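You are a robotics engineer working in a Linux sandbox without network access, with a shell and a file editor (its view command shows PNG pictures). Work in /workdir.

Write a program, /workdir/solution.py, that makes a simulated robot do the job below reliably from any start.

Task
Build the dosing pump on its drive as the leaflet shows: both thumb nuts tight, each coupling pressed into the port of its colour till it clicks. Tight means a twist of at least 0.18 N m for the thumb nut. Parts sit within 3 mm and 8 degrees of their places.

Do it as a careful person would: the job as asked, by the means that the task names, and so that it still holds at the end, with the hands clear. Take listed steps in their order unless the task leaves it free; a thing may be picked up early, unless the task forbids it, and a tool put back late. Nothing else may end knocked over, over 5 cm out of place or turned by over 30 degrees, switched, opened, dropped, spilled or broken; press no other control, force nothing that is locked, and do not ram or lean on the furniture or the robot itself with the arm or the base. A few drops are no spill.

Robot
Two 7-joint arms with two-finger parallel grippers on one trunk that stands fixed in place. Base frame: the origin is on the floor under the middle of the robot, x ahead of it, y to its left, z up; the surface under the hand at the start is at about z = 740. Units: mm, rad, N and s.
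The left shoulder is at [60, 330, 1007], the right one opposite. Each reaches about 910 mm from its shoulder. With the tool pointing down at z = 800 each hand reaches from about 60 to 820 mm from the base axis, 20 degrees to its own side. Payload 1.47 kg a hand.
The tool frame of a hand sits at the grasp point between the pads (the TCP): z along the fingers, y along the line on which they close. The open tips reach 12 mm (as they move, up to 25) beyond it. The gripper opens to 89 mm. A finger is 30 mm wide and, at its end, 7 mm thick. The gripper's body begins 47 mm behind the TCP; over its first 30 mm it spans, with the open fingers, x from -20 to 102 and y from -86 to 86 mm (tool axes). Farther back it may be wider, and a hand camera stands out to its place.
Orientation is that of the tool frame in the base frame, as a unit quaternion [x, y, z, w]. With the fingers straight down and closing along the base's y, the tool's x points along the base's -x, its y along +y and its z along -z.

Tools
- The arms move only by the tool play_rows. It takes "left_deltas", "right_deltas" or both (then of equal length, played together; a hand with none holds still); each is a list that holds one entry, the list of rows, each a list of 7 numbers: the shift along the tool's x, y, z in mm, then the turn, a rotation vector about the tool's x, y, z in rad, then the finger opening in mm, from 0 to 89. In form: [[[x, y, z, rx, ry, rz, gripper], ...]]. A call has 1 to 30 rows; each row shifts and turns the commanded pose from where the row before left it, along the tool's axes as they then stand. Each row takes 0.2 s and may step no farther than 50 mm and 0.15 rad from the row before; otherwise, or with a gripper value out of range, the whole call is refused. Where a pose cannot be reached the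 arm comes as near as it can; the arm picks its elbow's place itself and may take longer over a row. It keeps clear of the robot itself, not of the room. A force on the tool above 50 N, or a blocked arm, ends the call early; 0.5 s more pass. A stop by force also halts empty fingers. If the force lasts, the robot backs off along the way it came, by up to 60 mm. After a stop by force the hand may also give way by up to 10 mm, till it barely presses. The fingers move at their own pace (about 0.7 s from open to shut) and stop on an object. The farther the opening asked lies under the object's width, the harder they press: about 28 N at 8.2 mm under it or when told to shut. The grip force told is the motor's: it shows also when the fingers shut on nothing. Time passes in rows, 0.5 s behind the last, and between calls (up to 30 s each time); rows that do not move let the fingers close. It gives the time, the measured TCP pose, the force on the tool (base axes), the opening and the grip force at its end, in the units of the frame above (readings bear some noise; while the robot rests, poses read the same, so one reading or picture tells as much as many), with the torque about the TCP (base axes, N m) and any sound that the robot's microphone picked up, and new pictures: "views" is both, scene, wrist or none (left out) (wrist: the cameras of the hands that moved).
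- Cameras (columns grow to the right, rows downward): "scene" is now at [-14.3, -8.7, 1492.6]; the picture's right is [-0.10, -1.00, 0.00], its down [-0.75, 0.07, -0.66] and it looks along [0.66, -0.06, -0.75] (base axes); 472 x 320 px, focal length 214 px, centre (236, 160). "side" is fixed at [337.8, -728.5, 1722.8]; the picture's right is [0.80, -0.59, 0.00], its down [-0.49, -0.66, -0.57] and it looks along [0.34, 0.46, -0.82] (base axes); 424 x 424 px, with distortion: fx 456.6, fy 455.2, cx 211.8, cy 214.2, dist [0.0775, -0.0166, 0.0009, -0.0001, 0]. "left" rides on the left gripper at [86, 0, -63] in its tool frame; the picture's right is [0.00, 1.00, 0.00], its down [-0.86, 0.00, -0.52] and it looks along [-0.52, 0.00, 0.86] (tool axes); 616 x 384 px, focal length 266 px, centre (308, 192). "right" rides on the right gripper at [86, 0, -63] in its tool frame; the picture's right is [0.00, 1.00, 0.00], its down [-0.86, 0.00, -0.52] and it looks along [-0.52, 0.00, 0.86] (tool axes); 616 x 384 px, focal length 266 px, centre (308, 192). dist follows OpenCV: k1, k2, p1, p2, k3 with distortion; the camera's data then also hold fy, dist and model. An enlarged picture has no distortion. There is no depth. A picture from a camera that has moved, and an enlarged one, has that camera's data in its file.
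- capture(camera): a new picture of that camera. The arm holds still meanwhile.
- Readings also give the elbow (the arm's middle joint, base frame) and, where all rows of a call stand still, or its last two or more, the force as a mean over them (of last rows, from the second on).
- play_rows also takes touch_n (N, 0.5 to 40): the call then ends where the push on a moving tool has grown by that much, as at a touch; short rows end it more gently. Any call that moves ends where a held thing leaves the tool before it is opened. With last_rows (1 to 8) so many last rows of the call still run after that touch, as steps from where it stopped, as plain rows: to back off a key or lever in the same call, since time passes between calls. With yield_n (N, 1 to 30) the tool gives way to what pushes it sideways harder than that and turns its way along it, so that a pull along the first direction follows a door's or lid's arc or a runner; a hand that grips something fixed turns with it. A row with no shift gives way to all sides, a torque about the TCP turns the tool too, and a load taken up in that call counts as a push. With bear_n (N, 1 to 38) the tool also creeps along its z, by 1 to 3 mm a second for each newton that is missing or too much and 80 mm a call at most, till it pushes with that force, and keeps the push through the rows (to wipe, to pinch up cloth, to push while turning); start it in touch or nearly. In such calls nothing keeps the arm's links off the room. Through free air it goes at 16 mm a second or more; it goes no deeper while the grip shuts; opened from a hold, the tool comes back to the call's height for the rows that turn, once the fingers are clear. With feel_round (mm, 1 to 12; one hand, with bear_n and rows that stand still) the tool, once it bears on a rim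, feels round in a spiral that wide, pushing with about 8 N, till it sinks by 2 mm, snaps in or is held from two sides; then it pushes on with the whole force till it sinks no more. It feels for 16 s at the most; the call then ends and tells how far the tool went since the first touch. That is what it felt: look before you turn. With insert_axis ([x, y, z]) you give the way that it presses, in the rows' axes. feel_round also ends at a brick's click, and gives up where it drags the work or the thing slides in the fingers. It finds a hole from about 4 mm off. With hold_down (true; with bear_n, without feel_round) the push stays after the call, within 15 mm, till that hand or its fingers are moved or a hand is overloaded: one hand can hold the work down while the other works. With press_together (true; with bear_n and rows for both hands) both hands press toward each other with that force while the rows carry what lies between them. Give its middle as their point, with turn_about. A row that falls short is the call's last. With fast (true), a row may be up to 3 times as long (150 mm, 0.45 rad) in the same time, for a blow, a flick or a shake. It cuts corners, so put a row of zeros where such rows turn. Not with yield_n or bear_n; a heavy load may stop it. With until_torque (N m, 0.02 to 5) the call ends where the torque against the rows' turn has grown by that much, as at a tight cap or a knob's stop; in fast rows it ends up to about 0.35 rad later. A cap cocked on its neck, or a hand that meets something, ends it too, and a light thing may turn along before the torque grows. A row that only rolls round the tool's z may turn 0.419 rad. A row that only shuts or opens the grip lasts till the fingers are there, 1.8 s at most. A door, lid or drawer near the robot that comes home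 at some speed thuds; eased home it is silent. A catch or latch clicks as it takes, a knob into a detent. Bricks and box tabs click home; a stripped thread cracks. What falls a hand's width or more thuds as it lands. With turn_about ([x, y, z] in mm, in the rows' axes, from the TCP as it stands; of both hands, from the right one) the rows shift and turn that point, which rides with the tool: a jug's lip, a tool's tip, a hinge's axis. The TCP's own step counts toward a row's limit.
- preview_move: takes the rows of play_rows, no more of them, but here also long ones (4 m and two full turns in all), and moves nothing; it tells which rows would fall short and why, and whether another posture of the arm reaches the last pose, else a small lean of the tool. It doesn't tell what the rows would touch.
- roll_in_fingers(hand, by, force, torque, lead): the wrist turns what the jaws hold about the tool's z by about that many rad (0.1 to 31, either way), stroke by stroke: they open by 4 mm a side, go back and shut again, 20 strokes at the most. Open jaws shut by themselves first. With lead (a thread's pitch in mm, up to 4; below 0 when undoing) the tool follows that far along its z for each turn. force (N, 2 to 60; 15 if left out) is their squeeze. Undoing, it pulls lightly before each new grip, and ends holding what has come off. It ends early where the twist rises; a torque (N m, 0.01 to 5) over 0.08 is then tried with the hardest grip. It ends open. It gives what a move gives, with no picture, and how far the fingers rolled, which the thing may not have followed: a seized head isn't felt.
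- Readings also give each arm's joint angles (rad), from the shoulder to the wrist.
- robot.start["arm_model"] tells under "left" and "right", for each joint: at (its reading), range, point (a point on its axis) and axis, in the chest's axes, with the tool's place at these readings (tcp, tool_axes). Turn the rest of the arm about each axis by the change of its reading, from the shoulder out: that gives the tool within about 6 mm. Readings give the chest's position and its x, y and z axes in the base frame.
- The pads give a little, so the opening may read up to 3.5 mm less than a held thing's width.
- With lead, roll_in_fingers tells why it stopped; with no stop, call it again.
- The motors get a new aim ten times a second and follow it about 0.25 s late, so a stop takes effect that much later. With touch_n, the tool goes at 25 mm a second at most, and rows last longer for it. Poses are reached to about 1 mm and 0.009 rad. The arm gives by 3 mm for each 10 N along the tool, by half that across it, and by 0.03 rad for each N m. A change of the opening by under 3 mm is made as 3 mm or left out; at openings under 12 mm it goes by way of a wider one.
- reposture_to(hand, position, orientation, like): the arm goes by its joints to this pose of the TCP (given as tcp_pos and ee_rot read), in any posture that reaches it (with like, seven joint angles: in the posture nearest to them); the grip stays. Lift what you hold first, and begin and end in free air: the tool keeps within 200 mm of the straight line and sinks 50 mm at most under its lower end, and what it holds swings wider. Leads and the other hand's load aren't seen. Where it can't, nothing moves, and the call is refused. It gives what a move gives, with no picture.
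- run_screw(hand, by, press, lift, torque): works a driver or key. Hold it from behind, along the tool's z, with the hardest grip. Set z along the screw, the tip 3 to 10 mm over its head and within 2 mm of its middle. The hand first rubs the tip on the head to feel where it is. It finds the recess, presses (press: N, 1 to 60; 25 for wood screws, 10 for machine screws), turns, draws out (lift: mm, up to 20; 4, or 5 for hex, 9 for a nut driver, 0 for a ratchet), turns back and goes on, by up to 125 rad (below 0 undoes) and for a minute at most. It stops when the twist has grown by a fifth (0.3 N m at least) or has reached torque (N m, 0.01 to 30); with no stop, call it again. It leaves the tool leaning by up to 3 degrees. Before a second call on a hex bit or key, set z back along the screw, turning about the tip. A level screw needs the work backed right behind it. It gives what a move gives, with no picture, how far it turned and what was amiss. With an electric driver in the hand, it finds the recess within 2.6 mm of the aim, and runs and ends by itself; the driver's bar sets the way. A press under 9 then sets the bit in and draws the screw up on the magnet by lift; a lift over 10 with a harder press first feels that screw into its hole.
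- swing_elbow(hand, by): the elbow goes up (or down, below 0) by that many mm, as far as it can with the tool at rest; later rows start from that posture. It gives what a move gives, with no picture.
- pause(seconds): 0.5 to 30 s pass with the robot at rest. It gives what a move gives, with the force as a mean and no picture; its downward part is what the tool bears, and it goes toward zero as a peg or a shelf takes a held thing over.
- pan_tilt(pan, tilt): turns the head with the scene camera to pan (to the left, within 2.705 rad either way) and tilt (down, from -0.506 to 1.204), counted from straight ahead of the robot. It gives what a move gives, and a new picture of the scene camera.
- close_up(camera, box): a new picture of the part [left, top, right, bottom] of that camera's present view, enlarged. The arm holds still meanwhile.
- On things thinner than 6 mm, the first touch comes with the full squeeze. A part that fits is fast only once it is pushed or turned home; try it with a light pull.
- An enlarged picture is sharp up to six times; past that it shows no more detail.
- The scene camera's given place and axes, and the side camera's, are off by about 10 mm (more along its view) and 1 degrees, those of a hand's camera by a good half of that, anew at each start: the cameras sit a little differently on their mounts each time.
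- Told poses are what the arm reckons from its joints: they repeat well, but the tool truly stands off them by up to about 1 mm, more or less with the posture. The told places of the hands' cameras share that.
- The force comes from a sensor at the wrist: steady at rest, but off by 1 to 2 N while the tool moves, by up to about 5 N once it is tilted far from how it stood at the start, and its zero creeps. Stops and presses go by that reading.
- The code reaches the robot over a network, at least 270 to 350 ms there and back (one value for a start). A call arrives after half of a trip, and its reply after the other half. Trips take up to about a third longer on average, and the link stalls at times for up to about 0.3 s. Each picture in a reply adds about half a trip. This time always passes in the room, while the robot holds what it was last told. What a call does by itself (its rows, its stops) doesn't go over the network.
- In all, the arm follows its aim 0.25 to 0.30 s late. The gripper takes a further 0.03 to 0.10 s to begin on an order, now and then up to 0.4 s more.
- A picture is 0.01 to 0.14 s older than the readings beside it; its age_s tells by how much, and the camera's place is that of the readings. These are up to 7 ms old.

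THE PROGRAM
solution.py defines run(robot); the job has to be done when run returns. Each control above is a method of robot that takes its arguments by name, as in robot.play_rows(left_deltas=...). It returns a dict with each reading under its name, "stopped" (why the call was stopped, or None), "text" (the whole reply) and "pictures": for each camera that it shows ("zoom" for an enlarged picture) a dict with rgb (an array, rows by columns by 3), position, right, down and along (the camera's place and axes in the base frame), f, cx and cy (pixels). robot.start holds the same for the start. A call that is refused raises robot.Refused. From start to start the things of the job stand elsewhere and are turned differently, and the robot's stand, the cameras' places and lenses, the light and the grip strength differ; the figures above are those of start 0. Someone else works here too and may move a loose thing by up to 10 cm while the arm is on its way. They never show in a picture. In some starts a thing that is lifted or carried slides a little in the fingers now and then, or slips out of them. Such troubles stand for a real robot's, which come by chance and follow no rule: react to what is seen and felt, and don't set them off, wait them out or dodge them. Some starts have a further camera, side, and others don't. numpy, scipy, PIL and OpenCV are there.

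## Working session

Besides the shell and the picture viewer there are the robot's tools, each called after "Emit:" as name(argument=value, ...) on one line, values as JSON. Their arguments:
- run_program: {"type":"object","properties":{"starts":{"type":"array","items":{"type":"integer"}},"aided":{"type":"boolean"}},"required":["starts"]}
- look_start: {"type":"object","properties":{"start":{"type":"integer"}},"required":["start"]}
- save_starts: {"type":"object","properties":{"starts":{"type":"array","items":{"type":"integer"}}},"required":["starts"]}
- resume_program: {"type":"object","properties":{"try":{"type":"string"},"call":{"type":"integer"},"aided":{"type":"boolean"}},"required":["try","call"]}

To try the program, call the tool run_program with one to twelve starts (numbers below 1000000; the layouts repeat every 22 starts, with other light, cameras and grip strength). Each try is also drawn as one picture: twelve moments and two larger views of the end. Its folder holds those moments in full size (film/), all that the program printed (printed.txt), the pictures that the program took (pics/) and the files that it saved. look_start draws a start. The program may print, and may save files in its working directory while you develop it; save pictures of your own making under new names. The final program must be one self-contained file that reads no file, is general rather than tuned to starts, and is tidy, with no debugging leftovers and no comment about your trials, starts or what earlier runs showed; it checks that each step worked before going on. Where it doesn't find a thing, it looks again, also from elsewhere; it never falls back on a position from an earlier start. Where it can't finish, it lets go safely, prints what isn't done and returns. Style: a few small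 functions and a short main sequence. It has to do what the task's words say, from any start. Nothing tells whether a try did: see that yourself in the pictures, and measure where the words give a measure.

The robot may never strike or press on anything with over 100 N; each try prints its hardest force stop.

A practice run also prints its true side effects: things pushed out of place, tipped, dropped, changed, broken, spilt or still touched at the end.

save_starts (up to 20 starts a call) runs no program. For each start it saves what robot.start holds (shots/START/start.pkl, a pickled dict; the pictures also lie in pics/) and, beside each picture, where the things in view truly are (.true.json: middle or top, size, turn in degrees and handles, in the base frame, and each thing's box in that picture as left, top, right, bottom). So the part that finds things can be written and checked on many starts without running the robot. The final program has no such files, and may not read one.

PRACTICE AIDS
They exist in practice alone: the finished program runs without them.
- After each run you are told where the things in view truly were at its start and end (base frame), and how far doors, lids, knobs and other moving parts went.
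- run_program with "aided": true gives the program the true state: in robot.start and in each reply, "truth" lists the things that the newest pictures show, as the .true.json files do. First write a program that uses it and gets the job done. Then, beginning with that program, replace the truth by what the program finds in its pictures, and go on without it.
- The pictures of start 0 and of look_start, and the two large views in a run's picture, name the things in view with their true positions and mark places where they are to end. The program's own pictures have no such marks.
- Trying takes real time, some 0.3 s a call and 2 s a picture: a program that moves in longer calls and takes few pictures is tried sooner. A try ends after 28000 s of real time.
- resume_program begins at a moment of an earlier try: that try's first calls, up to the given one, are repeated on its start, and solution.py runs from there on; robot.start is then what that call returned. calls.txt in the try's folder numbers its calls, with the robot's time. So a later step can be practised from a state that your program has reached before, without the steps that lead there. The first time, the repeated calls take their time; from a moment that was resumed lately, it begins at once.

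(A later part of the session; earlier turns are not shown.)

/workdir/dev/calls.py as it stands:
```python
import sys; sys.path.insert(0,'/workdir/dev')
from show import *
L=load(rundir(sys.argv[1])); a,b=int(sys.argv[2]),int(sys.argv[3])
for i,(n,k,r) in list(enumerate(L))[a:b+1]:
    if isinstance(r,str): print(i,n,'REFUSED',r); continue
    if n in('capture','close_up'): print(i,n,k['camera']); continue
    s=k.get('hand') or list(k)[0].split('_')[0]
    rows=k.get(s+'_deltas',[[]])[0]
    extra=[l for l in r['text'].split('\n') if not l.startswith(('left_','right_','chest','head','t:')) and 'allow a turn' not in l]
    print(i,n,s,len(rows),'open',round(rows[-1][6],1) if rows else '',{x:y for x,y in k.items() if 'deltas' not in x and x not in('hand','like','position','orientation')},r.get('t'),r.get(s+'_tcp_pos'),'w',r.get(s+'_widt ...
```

```bash
cd /workdir; grep "seat \|seated\|press\|feel" runs/030_start3/dev.txt | cut -c1-100; python3 dev/calls.py 30_3 31 32 | cut -c1-110; python3 dev/show.py 30_3 21,22,28,29 2 1
```

```text
[22]   seat drive 0.38 [-0.56 -1.49  1.03] [-0.52  0.1   2.39]
[22]   seat cassette 0.54 [ 0.1   0.01 -0.04] [ 0.01 -0.01  0.01]
[24]   seated 14.05 [ 0.64  0.75  0.35  1.76 -1.65  1.49 -0.69]
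[25]   feel 5.06 [0.9 0.4 2.5] ['t: 1010.9', "left joints allow a turn about the tool's z of: [2.269
[29]   seat drive 0.39 [2.56 3.2  0.16] [-0.02 -0.41 -2.04]
[29]   seat cassette 0.31 [0.66 0.73 0.36] [ 0.03  0.07 -2.07]
[33]   press 3.71 [605.8  23.5 881.1] [ 0.4 -0.2 11.2] ['t: 1034.1', "left joints allow a turn about
[34]   press 3.21 [605.9  23.5 880.6] [ 0.7  0.3 18.4] ['t: 1037.4', "left joints allow a turn about
[35]   press -1.29 [605.2  25.1 876.1] [ 0.4  1.2 25.2] ['t: 1040.7', "left joints allow a turn abou
[40]   seat drive 0.36 [-2.55 -1.78 -1.46] [0.12 0.   0.21]
[40]   seat cassette 0.75 [ 0.12  0.12 -0.08] [-0.02 -0.02  1.81]
[63]   seat drive 0.48 [ 0.23 -0.4   0.57] [ 0.4   0.4  -0.72]
[63]   seat cassette 0.55 [ 0.2  -0.11  0.07] [-0.01  0.04 -0.09]
[65]   seated 9.68 [ 0.81  0.69  0.1   1.84 -1.59  1.33 -0.63]
[66]   feel 4.48 [1.8 1.1 2.6] ['t: 1126.5', "right joints allow a turn about the tool's z of: [3.66
[70]   seat drive 0.40 [ 1.04 -0.12  0.73] [0.17 0.26 0.46]
[70]   seat cassette 0.50 [ 0.01 -0.02 -0.04] [-0.02 -0.01 -0.05]
[74]   press 4.05 [604.3 -39.4 881.2] [-0.2 -1.6 12.7] ['t: 1149.5', "right joints allow a turn abou
[75]   press 2.95 [604.  -39.4 880.1] [ 0.1 -0.4 18.9] ['t: 1152.8', "right joints allow a turn abou
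[76]   press -0.95 [604.  -40.8 876.2] [ 1.7  0.  25.4] ['t: 1156.1', "right joints allow a turn abo
[81]   seat drive 0.33 [-0.92 -0.27 -0.83] [-0.05 -0.33  0.38]
[81]   seat cassette 0.58 [-1.82 -1.45 -0.12] [ 0.02  0.02 -0.15]
31 play_rows left 28 open 0.0 {} 1026.9 [604.3, 24.4, 898.2] w 0.0 g 22.6 F [0.7, 0.3, -0.1]  []
32 play_rows left 15 open 0.0 {'touch_n': 3} 1030.8 [604.9, 24.2, 881.5] w 0.0 g 22.4 F [0.3, 0.4, 0.8]  ["sto
6
```

View /tmp/s.png

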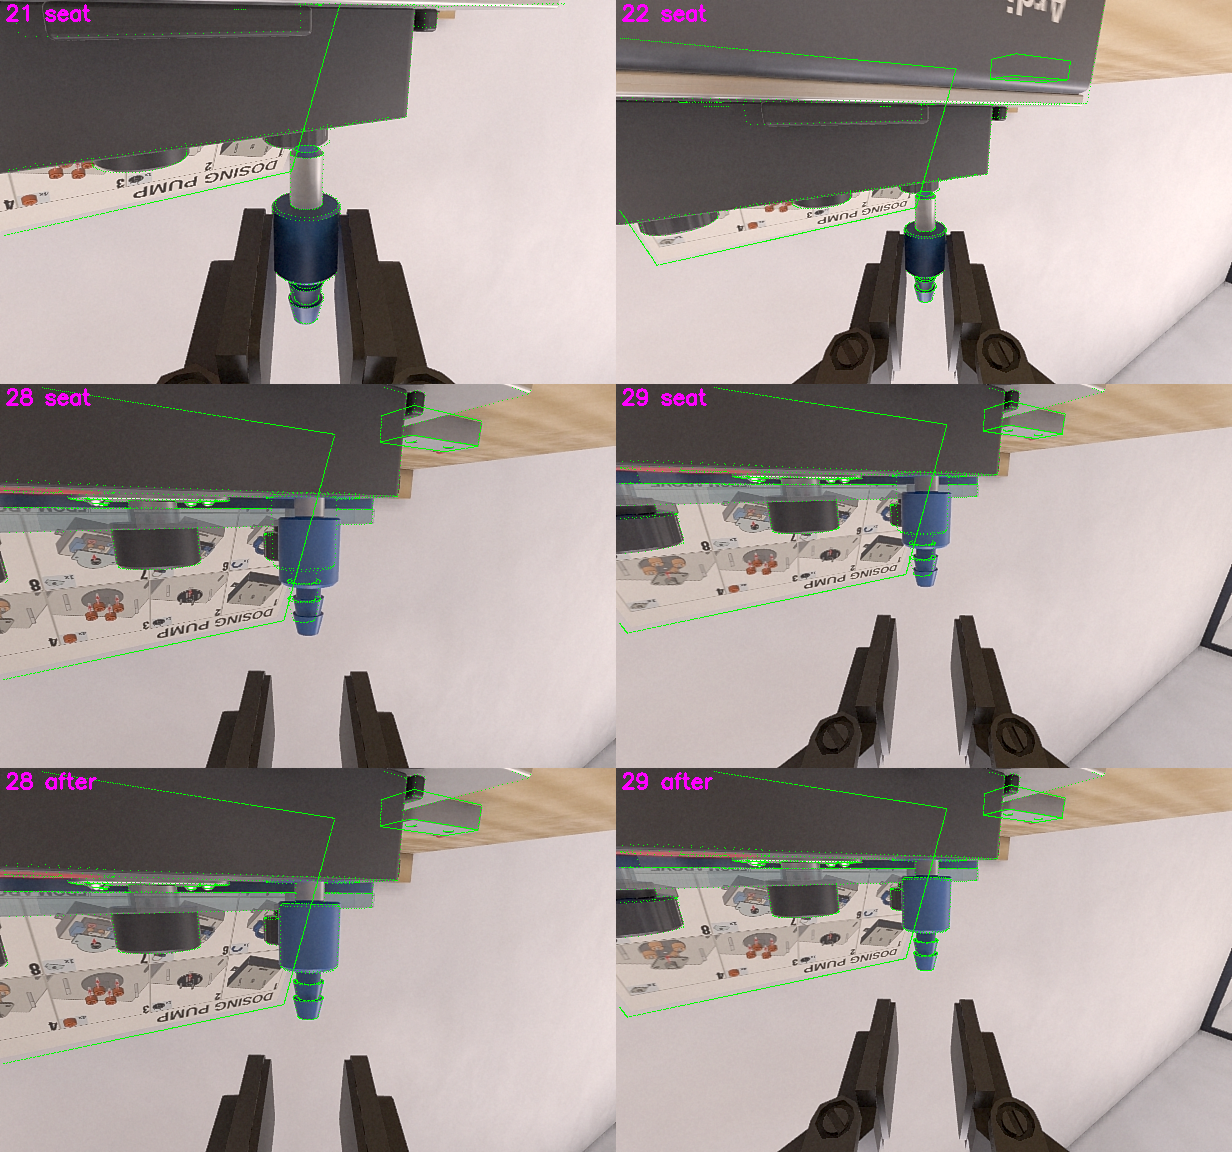

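```bash
cd /workdir/dev; wc -l src/*; cat src/1_geometry.py src/2_vision.py
```

```text
  245 src/1_geometry.py
  148 src/2_vision.py
  156 src/3_arm.py
  140 src/4_find.py
  161 src/5_plan.py
  531 src/6_job.py
 1381 total
"""Builds the dosing pump on its drive.

Every part has a solid model. The hand cameras find the parts by their colours and measure them by
fitting the models' edges. A part is gripped in a way that fits both where it lies and where it goes,
is measured again in the fingers together with its seat, and is lowered under a force guard.
Lengths are in mm, angles in rad, and poses are 4 x 4 matrices in the base frame.
"""
from dataclasses import dataclass, replace
from functools import cached_property
from itertools import product

import cv2
import numpy as np
from numpy.linalg import inv, norm
from scipy.ndimage import binary_erosion, maximum_filter1d
from scipy.spatial.transform import Rotation

DEG = np.pi / 180
TABLE = 740
NONE, WOOD, DARK, GREY, BLUE, RED, ORANGE, CREAM = range(8)


class Trouble(Exception):
    """A step did not work."""


# ---------------------------------------------------------------- geometry

def pose(xyz=(0, 0, 0), turn=(0, 0, 0)):
    T = np.eye(4)
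    T[:3, :3], T[:3, 3] = Rotation.from_rotvec(turn).as_matrix(), xyz
    return T


def yawed(angle, xyz=(0, 0, 0)):
    return pose(xyz, (0, 0, angle))


def raised(T, height):
    return pose((0, 0, height)) @ T


def apply(T, points):
    return np.asarray(points) @ T[:3, :3].T + T[:3, 3]


def turn_of(T):
    return Rotation.from_matrix(T[:3, :3]).as_rotvec()


def unit(v):
    return v / (norm(v, axis=-1, keepdims=True) + 1e-12)


def angle_about(axis, a, b):
    return np.arctan2((np.cross(a, b) * axis).sum(-1), (a * b).sum(-1))


def arc(r, start=0, end=360, at=(0, 0), n=None):
    n = n or int(abs(end - start) / 7.5)
    a = np.linspace(start, end, n + 1)[:n + (end - start < 360)] * DEG
    return np.c_[np.cos(a), np.sin(a)] * r + at


def rect(x0, x1, y0, y1, r=0):
    corners = [(x1 - r, y1 - r), (x0 + r, y1 - r), (x0 + r, y0 + r), (x1 - r, y0 + r)]
    return np.vstack([arc(r, 90 * i, 90 * i + 90, c, 6) if r else c for i, c in enumerate(corners)])


def loft(*levels):
    """A solid through outlines at rising heights; falling heights make a hole."""
    return np.array([np.c_[xy, np.full(len(xy), z)] for xy, z in levels], float)


def prism(xy, z0, z1):
    return loft((xy, z0), (xy, z1))


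def lathe(*profile, at=(0, 0)):
    return loft(*((arc(r, at=at), z) for r, z in profile))


def tube(path, r, z):
    across = unit(np.gradient(path, axis=0))[:, ::-1] * (-1, 1)
    return np.array([np.c_[p + arc(r)[:, :1] * a, z + arc(r)[:, 1]] for p, a in zip(path, across)])


class Shape:
    """Coloured solids, kept as edge samples, as voxels and as points on their skin."""

    def __init__(self, *coloured, cell=0.5):
        self.cell = cell
        solids = [(colour, solid) for colour, *group in coloured for solid in group]
        columns = zip(*(self.mesh_edges(solid) for _, solid in solids))
        start, end, left, right = (np.vstack(column) for column in columns)
        length = norm(end - start, axis=1)
        count = np.maximum(1, np.round(length / 1.2)).astype(int)
        k = np.repeat(np.arange(len(start)), count)
        share = np.concatenate([(np.arange(n) + 0.5) / n for n in count])
        self.points = start[k] + share[:, None] * (end - start)[k]
        self.tangents, self.lengths = unit(end - start)[k], (length / count)[k]
        self.normals = left[k], right[k]
        self.crease = (left[k] * right[k]).sum(1) < 0.9
        self.box = np.array(list(product(*zip(start.min(0), start.max(0)))))
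        self.middle, self.origin = self.box.mean(0), start.min(0) - 2 * cell
        voxels = np.zeros(((start.max(0) - self.origin)[::-1] / cell + 4).astype(int), np.uint8)
        for colour, solid in solids:
            for z, outline in self.slices((solid - self.origin) / self.cell):
                cv2.fillPoly(voxels[z], [np.round(outline * 16).astype(np.int32)], colour, shift=4)
        self.core = binary_erosion(voxels)
        coarse = voxels[::2, ::2, ::2]
        skin = np.nonzero((coarse > 0) & ~binary_erosion(coarse))
        self.skin, self.colours = np.c_[skin[::-1]] * 2 * self.cell + self.origin, coarse[skin]

    @staticmethod
    def mesh_edges(rings):
        """Both ends of each edge and the normals of the faces beside it."""
        after = np.roll(rings, -1, 1)
        walls = unit(np.cross(after[1:] - rings[:-1], rings[1:] - after[:-1]))
        caps = unit(np.cross(rings, after).sum(1, keepdims=True)) * np.ones_like(rings)
        faces = np.concatenate([-caps[:1], walls, caps[-1:]])
        pairs = (rings, rings[:-1]), (after, rings[1:]), (faces[:-1], walls), (faces[1:], np.roll(walls, 1, 1))
        return [np.concatenate(pair).reshape(-1, 3) for pair in pairs]

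    @staticmethod
    def slices(rings):
        if np.ptp(rings[0, :, 2]) > 1e-6:
            for j in range(rings.shape[1]):
                facing = rings[::-1, rings.shape[1] // 2 - j, :2]
                yield round(rings[0, j, 2]), np.vstack([rings[:, j, :2], facing])
            return
        for a, b in zip(rings[:-1], rings[1:]):
            low, high = sorted((a[0, 2], b[0, 2]))
            for z in range(int(np.ceil(low - 1e-6)), int(high + 1e-6) + 1) if high > low else ():
                yield z, (a + (b - a) * (z - a[0, 2]) / (b[0, 2] - a[0, 2]))[:, :2]

    def holds(self, points):
        i = np.clip(np.round((points - self.origin) / self.cell), 0, np.array(self.core.shape[::-1]) - 1)
        return self.core[tuple(np.moveaxis(i.astype(int), -1, 0)[::-1])]

    def edges_from(self, eye):
        a, b = ((n * (eye - self.points)).sum(1) > 0 for n in self.normals)
        return np.flatnonzero(np.where(self.crease, a | b, a != b))


# ---------------------------------------------------------------- the parts
# A part's origin lies at its bottom, on the axis of the shaft or pin; x points to the housing's arc.

DECK = 55
STUDS = [(0, 58), (0, -58)]
PINS = arc(23, 45, 405, n=4)
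PORTS = {"inlet coupling": (-59, 30), "outlet coupling": (-59, -30)}
FLANGE = np.vstack([arc(4, 180, 270, (-38.8, -65.7), 6), arc(4, 270, 360, (9.9, -65.7), 6),
                    arc(53.3, -74.8, 74.8, n=30), arc(4, 0, 90, (9.9, 65.7), 6), arc(4, 90, 180, (-38.8, 65.7), 6)])


def square(half, r=0):
    return rect(-half, half, -half, half, r)


def holes(r, height, places):
    return (NONE, *(lathe((r, height), (r, 0), at=p) for p in places))


def coupling(colour):
    body = lathe((7.7, 0), (8.3, 0.6), (8.3, 17.3), (7.7, 17.9), (3.5, 17.9), (3.5, 22),
                 (4.5, 22), (3.15, 27), (4.5, 27), (3.15, 32.9))
    return Shape((GREY, lathe((2.9, -13.9), (3.9, -12.9), (3.9, 0))), (colour, body))


SHAPES = {
    "drive": Shape(
        (DARK, prism(rect(-12, 12, -100, 100), 0, 4)),
        (GREY, prism(rect(-85.5, 63.5, -77.7, 77.7), 0, DECK - 0.2),
         loft((square(3.7), DECK), (square(3.7), DECK + 16.4), (square(2.4), DECK + 17.9)),
         *(lathe((2.8, DECK), (2.8, DECK + 46.5), (2, DECK + 47.3), at=p) for p in STUDS)),
        (DARK, *(prism(rib, DECK, DECK + 4.4) for rib in (
            rect(-78, -75, -19.7, 19.7), rect(-72.5, -48.9, 51.5, 55), rect(-72.5, -48.9, -55, -51.5))))),
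    "rotor": Shape(
        (DARK, lathe((32, 0), (32, 3.4)), prism(square(7.3, 2), 3.4, 20.2),
         *(lathe((2.45, 3.4), (2.45, 24.8), (1.3, 26), at=p) for p in PINS)),
        (NONE, prism(square(4.45), 20.2, 0))),
    "roller": Shape(
        (ORANGE, lathe((8.5, 0), (8.9, 0.4), (8.9, 15.6), (8.5, 16))),
        (NONE, lathe((4.1, 16), (2.75, 14.8), (2.75, 1.2), (4.1, 0)))),
    "plate": Shape(
        (GREY, prism(square(23.4, 7.1), 0, 3.6), lathe((7.9, 3.6), (7.9, 17.7), (6, 20))), holes(3.1, 3.6, PINS)),
    "housing": Shape(
        (BLUE, prism(np.vstack([FLANGE, (-42.8, 42.5), arc(42.5, 90, -90, n=36), (-42.8, -42.5)]), 0, 27)),
        holes(3.4, 27, STUDS)),
    "cassette": Shape(
        (CREAM, tube(np.vstack([(-45, -37.3), arc(37.3, -90, 90), (-45, 37.3)]), 4, 11.8)),
        (DARK, prism(rect(-72.8, -45, -50, 50, 3), 0, 23.4)),
        *((c, lathe((12.5, 23), (12.5, 24), at=p)) for c, p in zip((BLUE, RED), PORTS.values())),
        holes(3.95, 24, PORTS.values())),
    "cover": Shape(
        (GREY, prism(FLANGE, 0, 5.1)), (DARK, lathe((14.6, 5.1), (14.6, 20))),
        holes(3.4, 5.1, STUDS), holes(8.9, 20, [(0, 0)])),
    "nut": Shape((DARK, lathe((7.3, 0), (7.3, 6), (12.65, 6), (12.3, 17))), holes(3.15, 17, [(0, 0)])),
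    "inlet coupling": coupling(BLUE),
    "outlet coupling": coupling(RED),
    "holder": Shape((GREY, prism(rect(-20, 20, -50, 50, 3), 0, 22)), holes(4.8, 22, [(0, 28), (0, -28)])),
    "leaflet": Shape((GREY, loft((rect(0, 130, -210, 210), 0), (rect(126, 130, -210, 210), 265))), cell=2),
    "finger": Shape((DARK, prism(rect(-14.55, 14.55, -38, -1.05, 2.8), 0, 2),
                     prism(rect(-15.6, 15.6, -39, 0.3, 3.6), 2, 6.95),
                     prism(rect(-7.3, 7.3, -44, -7.65, 5.3), 6.95, 13.95))),
    "knuckle": Shape((DARK, loft((rect(-18, 18, -75, -40), 0), (rect(-18, 18, -75, -33), 8),
                                 (rect(-18, 18, -75, -33), 18), (rect(-18, 18, -75, -55), 42)))),
}


@dataclass(eq=False)
class Thing:
    kind: str
    pose: np.ndarray
    on: str = None

    @property
    def shape(self):
        return SHAPES[self.kind]

    @property
    def middle(self):
        return apply(self.pose, self.shape.middle)

    @property
    def round(self):
        return self.kind in ("roller", "nut", *PORTS)

    @property
    def lying(self):
        return abs(self.pose[2, 2]) < 0.5

    def moved(self, by):
        return replace(self, pose=by @ self.pose)


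def tip_depth(opening):
    """How far the fingertips reach beyond the TCP."""
    return np.sqrt(55 ** 2 - (opening / 2 - 9) ** 2) - 29.6


def fingers(tool, opening, pieces=("finger", "knuckle")):
    upright = pose((0, opening / 2, tip_depth(opening)), (np.pi / 2, 0, 0)) @ pose(turn=(0, np.pi, 0))
    return [Thing(piece, tool @ yawed(a) @ upright) for piece in pieces for a in (0, np.pi)]


# ---------------------------------------------------------------- pictures

SIGHT_STEPS = np.cumsum(np.linspace(0.4, 2.5, 70)) + 0.5
FINE = (1, 0.7, 0.5, 0.4, 0.3, 0.3)


def camera_pose(picture):
    axes = Rotation.from_matrix(np.c_[picture["right"], picture["down"], picture["along"]])
    return pose(picture["position"], axes.as_rotvec())


def shades(rgb):
    """How light, red and blue each pixel is on a log scale, and the same for the table's wood if enough of it shows."""
    r, g, b = np.log(cv2.GaussianBlur(np.float32(rgb), (0, 0), 0.8) + 8).transpose(2, 0, 1)
    shade, warm = np.array([(r + g + b) / 3, r - g, b - g]), (r - b > 0.3) & (g > 3.9)
    return shade, np.median(shade[:, warm], axis=1)[:, None, None] if warm.mean() > 0.12 else None


class View:
    """A picture with the pose of its camera, the fingers that stand in it and the shade of the table's wood."""

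    def __init__(self, picture, camera, tool, opening, wood=0):
        self.rgb, self.f, self.wood = picture["rgb"], picture["f"], wood
        self.centre = np.array([picture["cx"], picture["cy"]]) - 0.5
        self.pose, self.eye, self.tool = camera, camera[:3, 3], tool
        self.fingers = fingers(tool, opening)
        self.smoothed = {}

    @cached_property
    def colours(self):
        """Each pixel's colour class, judged against the wood of the table."""
        light, red, blue = shades(self.rgb)[0] - self.wood
        dull = blue - np.maximum(light, 0) / 4 > 0.1
        tests = (red < -0.28) & (blue > 0.45), (red > 0.25) & (blue > 0.1), red > 0.14, (light < -0.9) | dull & (light < -0.4), dull
        return np.select(tests, (BLUE, RED, ORANGE, DARK, GREY), WOOD).astype(np.uint8)

    def paint(self, thing):
        """The colour classes that a thing would show, and the share of it that is in the picture."""
        pixels = self.pixels(apply(thing.pose, thing.shape.skin))
        shown = self.within(pixels, 0)
        image = np.zeros(self.rgb.shape[:2], np.uint8)
        image[tuple(pixels[shown].round().astype(int).T[::-1])] = thing.shape.colours[shown]
        gap = int(4 * thing.shape.cell * self.f / norm(thing.middle - self.eye)) | 1
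        return cv2.morphologyEx(image, cv2.MORPH_CLOSE, np.ones((gap, gap))), shown.mean()

    def pixels(self, points):
        p = apply(inv(self.pose), points)
        return p[..., :2] / np.maximum(p[..., 2:], 1) * self.f + self.centre

    def on_plane(self, pixel, z):
        ray = self.pose[:3, :3] @ np.append((pixel - self.centre) / self.f, 1)
        return self.eye + ray * (z - self.eye[2]) / ray[2]

    def within(self, pixels, margin=3):
        return ((pixels > margin) & (pixels < np.array(self.rgb.shape[1::-1]) - 1 - margin)).all(-1)

    def visible(self, thing, others, outline=False):
        """The edge samples of a thing that neither it nor the others hide, or only those on its outline."""
        i = thing.shape.edges_from(apply(inv(thing.pose), self.eye))
        return i[self.in_sight(thing, thing.shape.points[i], others, outline)]

    def in_sight(self, thing, points, others, outline=False):
        points = apply(thing.pose, points)
        rays = points[:, None] + unit(self.eye - points)[:, None] * SIGHT_STEPS[:, None]
        clear = self.within(self.pixels(points))
        if outline:
            clear &= ~thing.shape.holds(apply(inv(thing.pose), 2 * points[:, None] - rays)).any(1)
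        for other in [thing, *others, *self.fingers]:
            if norm(other.middle - thing.middle) < 250:
                clear[clear] = ~other.shape.holds(apply(inv(other.pose), rays[clear])).any(1)
        return clear

    def project(self, thing, i):
        """Edge samples in space and in the picture, the way across them there, and the pixels to a mm."""
        points = apply(thing.pose, thing.shape.points[i])
        pixels = self.pixels(points)
        along = self.pixels(points + thing.shape.tangents[i] @ thing.pose[:3, :3].T * 0.1) - pixels
        return points, pixels, unit(along)[:, ::-1] * (1, -1), self.f / np.median(apply(inv(self.pose), points)[:, 2])

    def sample(self, pixels, blur):
        if blur not in self.smoothed:
            self.smoothed[blur] = cv2.GaussianBlur(np.sqrt(self.rgb + np.float32(8)) * 16, (0, 0), blur)
        return cv2.remap(self.smoothed[blur], np.float32(pixels), None, cv2.INTER_LINEAR,
                         borderMode=cv2.BORDER_REPLICATE)

    def nearest_edge(self, pixels, across, reach):
        """How far from each pixel, along the given direction, an edge lies, and how strong it is."""
        blur = max(0.8, round(reach / 6, 1))
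        t, dt = np.linspace(-1.5 * reach - 1, 1.5 * reach + 1, 33, retstep=True)
        line, along = pixels[:, None] + t[:, None] * across[:, None], across[:, None, ::-1] * (1.5, -1.5)
        profile = sum(self.sample(line + k * along, blur) for k in (-1, 0, 1)) / 3
        k = max(1, round(0.7 / dt))
        slope = norm(profile[:, 2 * k:] - profile[:, :-2 * k], axis=2) / (2 * k * dt) * (blur + 0.8)
        a, b, c, t = slope[:, :-2], slope[:, 1:-1], slope[:, 2:], t[k + 1:-k - 1]
        peaks = b * (b >= a) * (b > c)
        best = (np.minimum(peaks, 25 + 0.1 * peaks) * np.exp(-1.1 * (t / reach) ** 2)).argmax(1)
        a, b, c, strength = (v[np.arange(len(best)), best] for v in (a, b, c, peaks))
        return t[best] + dt * np.clip(0.5 * (a - c) / np.minimum(a - 2 * b + c, -1e-6), -1, 1), strength


def best_motion(sights, motions, slack, others=()):
    """Of the given motions, the one that brings the things' outlines within slack of the clearest edges."""
    motions, score = np.array(motions), np.zeros(len(motions))
    for view, thing in sights:
        i = view.visible(thing, others, outline=True)
        i = i[::len(i) // 200 + 1]
        if len(i):
            points, _, across, scale = view.project(thing, i)
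            pixels = view.pixels(points @ motions[:, :3, :3].transpose(0, 2, 1) + motions[:, None, :3, 3])
            blur = max(0.8, round(slack * scale / 2, 1))
            a, b = (view.sample(pixels + k * blur * across, blur) for k in (-1, 1))
            score += np.tanh(norm(a - b, axis=2) / 80) @ thing.shape.lengths[i]
    return motions[score.argmax()]


def edge_terms(view, thing, i, frame, reach):
    """Per edge sample: its error in mm, that error's slope over a motion in the frame, and its weight."""
    points, pixels, across, scale = view.project(thing, i)
    reach = max(reach, 1.5 / scale)
    error, strength = view.nearest_edge(pixels, across, reach * scale)
    slope = np.c_[across, -(across * (pixels - view.centre)).sum(1) / view.f]
    slope = slope @ view.pose[:3, :3].T @ frame[:3, :3]
    trust = np.minimum(strength / 20, 1) ** 2 * (strength > 4) / (1 + (2 * error / scale / reach) ** 2) ** 2
    return error / scale, np.c_[slope, np.cross(apply(inv(frame), points), slope)], trust, reach


def fit(sights, frame, spread, reaches, others=()):
    """The motion that lays the things' edges on those in their views, and the share of edges found.

    The spread tells how far that motion may go along and about the axes of the frame.
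    """
    x, prior, found = np.zeros(6), 1 / np.square(spread), 0
    for n, reach in enumerate(reaches):
        motion = frame @ pose(x[:3], x[3:]) @ inv(frame)
        if n % 3 == 0:
            samples = [view.visible(thing.moved(motion), others, reach > 2.5) for view, thing in sights]
        normal, gradient, found, total = np.diag(prior), -prior * x, 0, 1e-9
        for (view, thing), i in zip(sights, samples):
            if len(i):
                error, slope, trust, used = edge_terms(view, thing.moved(motion), i, frame, reach)
                lengths = thing.shape.lengths[i]
                weight = trust * lengths / 15 / (0.06 + 0.08 * used) ** 2
                normal, gradient = normal + slope.T * weight @ slope, gradient + slope.T @ (weight * error)
                found, total = found + trust @ lengths, total + lengths.sum()
        x = x + np.linalg.solve(normal, gradient)
    return frame @ pose(x[:3], x[3:]) @ inv(frame), found / total
```

```bash
cd /workdir/dev; cat src/3_arm.py src/4_find.py
```

```text
# ---------------------------------------------------------------- the arms

DOWN = pose(turn=(0, np.pi, 0)) @ yawed(np.pi)
OPEN = 89


def lean_of(tool):
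    """The turn that takes a tool from straight down to the way it points."""
    return unit(np.cross((0, 0, -1), tool[:3, 2])) * np.arccos(np.clip(-tool[2, 2], -1, 1))


def tool_pose(xyz, lean, heading):
    return pose(xyz, lean) @ yawed(heading) @ DOWN


class Arm:
    def __init__(self, robot, name):
        self.robot, self.name, self.side = robot, name, 1 if name == "left" else -1
        start = robot.start
        self.shoulder = np.add(start["chest position"], start["arm_model"][name]["point"][0])
        self.opening, self.aim, self.calibrated = OPEN, np.eye(4), False
        self.load = self.held = self.origin = None
        self.failed, self.wood = [], 0
        self.note(start)
        self.lens = start["pictures"][name]
        self.told_mount = self.mount = inv(self.at) @ camera_pose(self.lens)

    def note(self, reply):
        """Take in a reply. Rows add up on the commanded pose, so that is tracked beside the read one."""
        reading = {key.removeprefix(self.name + "_"): value for key, value in reply.items()}
        self.at = pose(reading["tcp_pos"], Rotation.from_quat(reading["ee_rot"]).as_rotvec())
        self.width, self.force = reading["width"], np.array(reading["contact_force"])
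        self.joints = reading["joint angles"]
        self.stopped, self.text = reply["stopped"], reply["text"]
        lag = inv(self.aim) @ self.at
        astray = self.stopped or norm(lag[:3, 3]) > 2 or norm(turn_of(lag)) > 0.02
        self.aim = self.at if astray else self.aim @ pose(lag[:3, 3] / 5, turn_of(lag) / 5)
        if self.load and self.width < self.opening + 3:
            lost, self.load = self.load, None
            raise Trouble(f"the {lost.kind} slipped out of the fingers")
        if self.load:
            self.load.pose = self.at @ self.held

    def hold(self, thing, where):
        """From now on the thing, which is there at present, rides with the tool."""
        self.load, self.held, thing.pose = thing, inv(self.at) @ where, where

    def rows(self, poses):
        steps = [inv(a) @ b for a, b in zip([self.aim, *poses], poses)]
        rows = [[*map(float, [*step[:3, 3], *turn_of(step), self.opening])] for step in steps]
        return {self.name + "_deltas": [rows]}

    def play(self, poses, **options):
        """Go through the poses; False where the robot ended that early."""
        for i in range(0, len(poses), 30):
            rows, self.aim = self.rows(poses[i:i + 30]), poses[i:i + 30][-1]
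            self.note(self.robot.play_rows(**rows, **options))
            if self.stopped:
                return False
        return True

    def posture(self, tools):
        """For each tool pose, the joint angles with the elbow on top, and how far the wrist is from the shoulder."""
        y, z = tools[:, :3, 1], tools[:, :3, 2]
        forearm = flange = tools[:, :3, 3] - 247 * z - self.shoulder
        for _ in range(5):
            hinge = unit(np.cross(forearm, z))
            wrist = flange + 76 * np.cross(hinge, z)
            stretch, out = norm(wrist, axis=1), np.arctan2(wrist[:, 1], wrist[:, 0])
            upper, lower = (np.arccos(np.clip((a * a + stretch ** 2 - b * b) / (2 * a * stretch), -1, 1)) + bend
                            for a, b, bend in ((297.6, 351.2, 0.178), (351.2, 297.6, 0.223)))
            rise = np.arcsin(wrist[:, 2] / stretch)
            forearm = np.c_[np.cos(rise - lower)[:, None] * np.c_[np.cos(out), np.sin(out)], np.sin(rise - lower)]
        roll = angle_about(forearm, np.c_[-np.sin(out), np.cos(out), 0 * out], hinge)
        joints = np.c_[out, np.pi / 2 - rise - upper, 0 * out, upper + lower, roll,
                       angle_about(hinge, forearm, z), angle_about(z, hinge, -y)]
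        return joints * (-self.side) ** np.arange(1, 8), stretch

    def strain(self, tools):
        """How near each tool pose takes the arm to the end of its reach, to a joint's end or to a singularity."""
        joints, stretch = self.posture(tools)
        _, shoulder, _, _, roll, bend, spin = joints.T
        spin = np.maximum(abs(spin), abs(self.twist(tools)[0]))
        near = np.maximum([(stretch - 600) / 28, (0.25 - shoulder) / 0.15, (0.55 - bend) / 0.15], 0)
        beyond = (stretch > 647) | (abs(roll) > 2.3) | (spin > 2.7)
        return (near ** 2).sum(0) + (roll / 1.75) ** 4 + (spin / 1.9) ** 4 + np.where(beyond, np.inf, 0)

    def twist(self, tool):
        """The tool's heading, counted from straight out of the shoulder, and that direction."""
        wrist = tool[..., :3, 3] - 247 * tool[..., :3, 2] - self.shoulder
        outward = np.arctan2(wrist[..., 1], wrist[..., 0])
        heading = np.arctan2(tool[..., 1, 0] + tool[..., 0, 1], tool[..., 0, 0] - tool[..., 1, 1])
        return (heading - outward + np.pi) % (2 * np.pi) - np.pi, outward

    def line(self, start, goal, step):
        a, b = (np.r_[T[:3, 3], lean_of(T), sum(self.twist(T))] for T in (start, goal))
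        turn = norm(b[3:6] - a[3:6]) + abs(b[6] - a[6])
        n = int(max(norm(b[:3] - a[:3]) / step, turn / min(0.14, step / 100))) + 1
        return [tool_pose(p[:3], p[3:6], p[6]) for p in np.linspace(a, b, n + 1)[1:]]

    def move(self, goal, step=30, **options):
        return self.play(self.line(self.aim, goal, step), **options)

    def swing(self, goal):
        """Go through free air to the goal, in the posture that has the elbow on top."""
        like = self.posture(goal[None])[0][0].tolist()
        try:
            self.note(self.robot.reposture_to(hand=self.name, position=goal[:3, 3].tolist(), like=like,
                                              orientation=Rotation.from_matrix(goal[:3, :3]).as_quat().tolist()))
        except self.robot.Refused:
            LOG('refused swing')  #dev
            self.move(goal)

    def grip(self, opening):
        self.opening = opening
        self.play([self.aim] * 3)

    def push(self, force):
        """Bear on what the tool touches with that force, giving way to the sides so that the push stays straight."""
        self.play([self.aim] * 12, bear_n=force, yield_n=1)

    def look(self, points=None, margin=8):
        """A view from the hand's camera, enlarged round the points if any are given."""
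        if points is None:
            picture = self.robot.capture(camera=self.name)["pictures"][self.name]
            wood = shades(picture["rgb"])[1]
            self.wood = self.wood if wood is None else wood
        else:
            view, size = View(self.lens, self.at @ self.mount, self.at, OPEN), np.array(self.lens["rgb"].shape[1::-1])
            pixels = np.clip(view.pixels(points), 0, size)
            half = size / 2 * np.clip(((np.ptp(pixels, axis=0) + 2 * margin) / size).max(), 1 / 6, 1)
            middle = np.clip((pixels.min(0) + pixels.max(0)) / 2, half, size - half)
            box = np.r_[middle - half, middle + half].round(1).tolist()
            picture = self.robot.close_up(camera=self.name, box=box)["pictures"]["zoom"]
        tool = camera_pose(picture) @ inv(self.told_mount)
        return View(picture, tool @ self.mount, tool, self.width - (2 if self.load else 0), self.wood)

    def calibrate(self):
        """Learn how the camera really sits on the hand from where it sees the fingers."""
        sights = []
        for opening in (18, 50, OPEN):
            self.grip(opening)
            tips = [(x, y * (opening / 2 + 14), tip_depth(opening) - z)
                    for x, y, z in product((-16, 16), (-1, 1), (0, 30))]
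            view = self.look(apply(self.at, tips), 30)
            view.pose, view.eye, view.fingers = self.mount, self.mount[:3, 3], []
            sights += [(view, finger) for finger in fingers(np.eye(4), self.width, ["finger"])]
        shifts = product(range(-14, 15, 2), range(-14, 15, 2), range(-24, 25, 3))
        guess = best_motion(sights, [pose(self.mount[:3, :3] @ shift) for shift in shifts], 2)
        motion, found = fit([(view, finger.moved(guess)) for view, finger in sights], np.eye(4),
                            (5, 5, 5, 0.02, 0.02, 0.02), (3, 2, 1.5, 1, 1, 0.7, 0.5, 0.4, 0.3, 0.3, 0.3))
        LOG('calibrated', self.name, found)  #dev
        if found > 0.25:
            self.mount, self.calibrated = inv(motion @ guess) @ self.mount, True


# ---------------------------------------------------------------- finding things

# How well a colour class that is seen (columns) agrees with one that is expected (rows).
AGREE = np.array([[0, 0, 0, 0, 0, 0, 0],
                  [0.3, 1, -1, -1, -1, -1, -1],
                  [0, -1, 1, 0.4, -1, -1, -1],
                  [0, -1, 0.3, 1, -1, -1, -1],
                  [0, -1, 0, 0, 1, -1, -1],
                  [0, -1, 0, 0, -1, 1, 0],
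                  [0, -1, 0, -0.5, -1, 0, 1],
                  [0, 0.6, -1, 1, -1, -1, -1]])
SURE = 0.88
# For each kind, large ones first: how many there are, the colours to spot it by, the turn that leaves it alike.
KINDS = {"drive": (1, [GREY], 360), "leaflet": (1, [GREY], 360), "housing": (1, [BLUE], 360),
         "cassette": (1, [RED], 360), "cover": (1, [DARK], 360), "holder": (1, [GREY], 180),
         "rotor": (1, [DARK, GREY], 90), "plate": (1, [GREY], 90), "inlet coupling": (1, [BLUE], 360),
         "outlet coupling": (1, [RED], 360), "nut": (2, [DARK, GREY], 0), "roller": (4, [ORANGE], 0)}
# Turns that only the edges tell apart.
LOOK_ALIKE = {"drive": range(0, 360, 90), "rotor": range(0, 90, 15)}


def resting(kind):
    """The ways a thing of this kind comes to rest on a flat top, the usual one first."""
    tips = {"roller": (0, 90), "nut": (0, 90, 180), **dict.fromkeys(PORTS, (90,))}.get(kind, (0,))
    poses = [pose(turn=(0, a * DEG, 0)) @ pose(-SHAPES[kind].middle * (0, 0, 1)) for a in tips]
    return [raised(T, -apply(T, SHAPES[kind].points)[:, 2].min()) for T in poses]


def unexplained(view, known, kind=None):
    """The view's colour classes without what the fingers and the known things cover.

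    If a kind is given, its colours are kept where they show on a thing of other colours.
    """
    def covered(things):
        return cv2.dilate(np.uint8(np.any([view.paint(thing)[0] for thing in things], axis=0)), np.ones((3, 3))) > 0

    hidden = covered([*view.fingers, *known])
    if kind:
        colour = KINDS[kind][1][0]
        alike = [view.paint(thing)[0] == colour for thing in [*view.fingers, *known]]
        hidden &= (view.colours != colour) | np.any(alike, axis=0) & (colour == DARK)
    return np.where(hidden, NONE, view.colours)


def shows(view, thing, others):
    """The share of a thing's visible skin that has the thing's colours in the view."""
    step = len(thing.shape.skin) // 1500 + 1
    skin, colours = thing.shape.skin[::step], thing.shape.colours[::step]
    seen = view.in_sight(thing, skin, others)
    x, y = view.pixels(apply(thing.pose, skin[seen])).round().astype(int).T
    right = np.maximum(AGREE[colours[seen], view.colours[y, x]], 0)
    return np.mean([right[colours[seen] == colour].mean() for colour in set(colours[seen])] or 0)


def match(view, colours, thing, search):
    """How well a thing agrees with the colours when shifted by up to so many pixels, and the shifted thing."""
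    image, shown = view.paint(thing)
    inner, outer = (cv2.dilate(image, np.ones((n, n))) > 0 for n in (5, 11))
    image[outer & ~inner] = WOOD
    y, x = (v[::len(v) // 400 + 1] for v in np.nonzero(image))
    if len(x) < 20:
        return 0, thing
    expected = image[y, x]
    weight = np.bincount(expected)[expected] ** -0.5
    shifts = np.array(list(product(range(-search, search + 1, search // 8 + 1), repeat=2)))
    seen = np.pad(colours, search)[y + search + shifts[:, 1:], x + search + shifts[:, :1]]
    scores = AGREE[expected, seen] @ weight / weight.sum()
    shift = shifts[scores > scores.max() - 0.01].mean(0)
    place = view.on_plane(view.pixels(thing.middle) + shift, thing.middle[2])
    return scores.max() * shown, thing.moved(pose(place - thing.middle))


def best(results):
    return max(results, key=lambda result: result[0])


def spot(kind, rest, view, colours, ground):
    """Everything in a view that might be a thing of this kind resting that way on the ground, with its score."""
    _, classes, alike = KINDS[kind]
    _, _, stats, centres = cv2.connectedComponentsWithStats(np.uint8(np.isin(colours, classes)))
    patch = apply(rest, SHAPES[kind].skin[np.isin(SHAPES[kind].colours, classes)])
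    footprint = np.unique(patch[:, :2].round(), axis=0)
    anchor = np.r_[footprint.mean(0), np.percentile(patch[:, 2], 70)]
    turns = range(0, 360 if abs(rest[2, 2]) < 0.5 else alike or 1, 10)
    for area, centre in zip(stats[1:, cv2.CC_STAT_AREA], centres[1:]):
        ray = view.on_plane(centre, np.arange(TABLE + 110, TABLE - 1, -1)[:, None] + anchor[2])
        level = ground[cells(ray)][np.argmax(ground[cells(ray)] >= ray[:, 2] - anchor[2] - 0.5)]
        place = view.on_plane(centre, level + anchor[2])
        scale = view.f / max(1, (place - view.eye) @ view.pose[:3, 2])
        if 0.3 < area / scale ** 2 / len(footprint) < 3.5:
            tries = [Thing(kind, yawed(a * DEG, place) @ pose(-anchor) @ rest) for a in turns]
            yield best(match(view, colours, thing, int(area ** 0.5 / 4) + 2) for thing in tries)


def settle(thing, views, others, reaches=(5, 4, 3, 2, 1.5, 1), height=0.3):
    """The share of a thing's edges found in the views, and the thing fitted to them on its level top."""
    spread = (5, 5, height, 1e-3, 1e-3, 1e-3 if thing.round and not thing.lying else 0.2)
    motion, found = fit([(view, thing) for view in views], pose(thing.middle), spread, reaches, others)
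    return found, thing.moved(motion)


def rate(thing, views, maps, known):
    """How well a thing, once fitted, agrees with the views in its edges and colours, and the fitted thing."""
    found, thing = settle(thing, views, known)
    scores = [match(*pair, thing, 1)[0] for pair in zip(views, maps)]
    return found + max(scores) + min(0, *scores), thing


def distinct(results):
    """The scored things, the best first, without those that stand in the place of a better one."""
    kept = []
    for score, thing in sorted(results, key=lambda result: -result[0]):
        if all(norm(thing.middle - other.middle) > 12 for _, other in kept):
            kept.append((score, thing))
    return kept


def find(kind, views, known, on_things=False):
    """The things of this kind that the views show beside the known ones, or also on them; the clearest first."""
    maps = [unexplained(view, known, kind if on_things else None) for view in views]
    ground, = relief(known if on_things else [], TABLE, [0])
    rated = []
    for n, rest in enumerate(resting(kind)):
        spotted = [result for pair in zip(views, maps) for result in spot(kind, rest, *pair, ground)]
        for _, thing in distinct(result for result in spotted if result[0] > 0.3):
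            turned = [thing.moved(yawed(a * DEG, thing.middle) @ pose(-thing.middle)) for a in LOOK_ALIKE.get(kind, [0])]
            score, thing = best(rate(other, views, maps, known) for other in turned)
            rated.append((score - 0.05 * n, thing))
    LOG('  find', kind, [(round(float(s), 2), t.middle.round().tolist(), round(t.pose[2, 2])) for s, t in sorted(rated, key=lambda r: -r[0])][:7])  #dev
    return [thing for score, thing in distinct(rated) if score > SURE]


def find_leaflet(views, drive):
    """The leaflet stands somewhere behind the drive, and mostly outside the views."""
    leaflet, maps = Thing("leaflet", drive.pose @ pose((235, 0, 0))), [unexplained(v, [drive]) for v in views]
    for search in (64, 24, 7):
        leaflet = best(match(*pair, leaflet, search) for pair in zip(views, maps))[1]
    return settle(leaflet, views, [], (20, 15, 10, 8, 6, 4, 3))[1]
```

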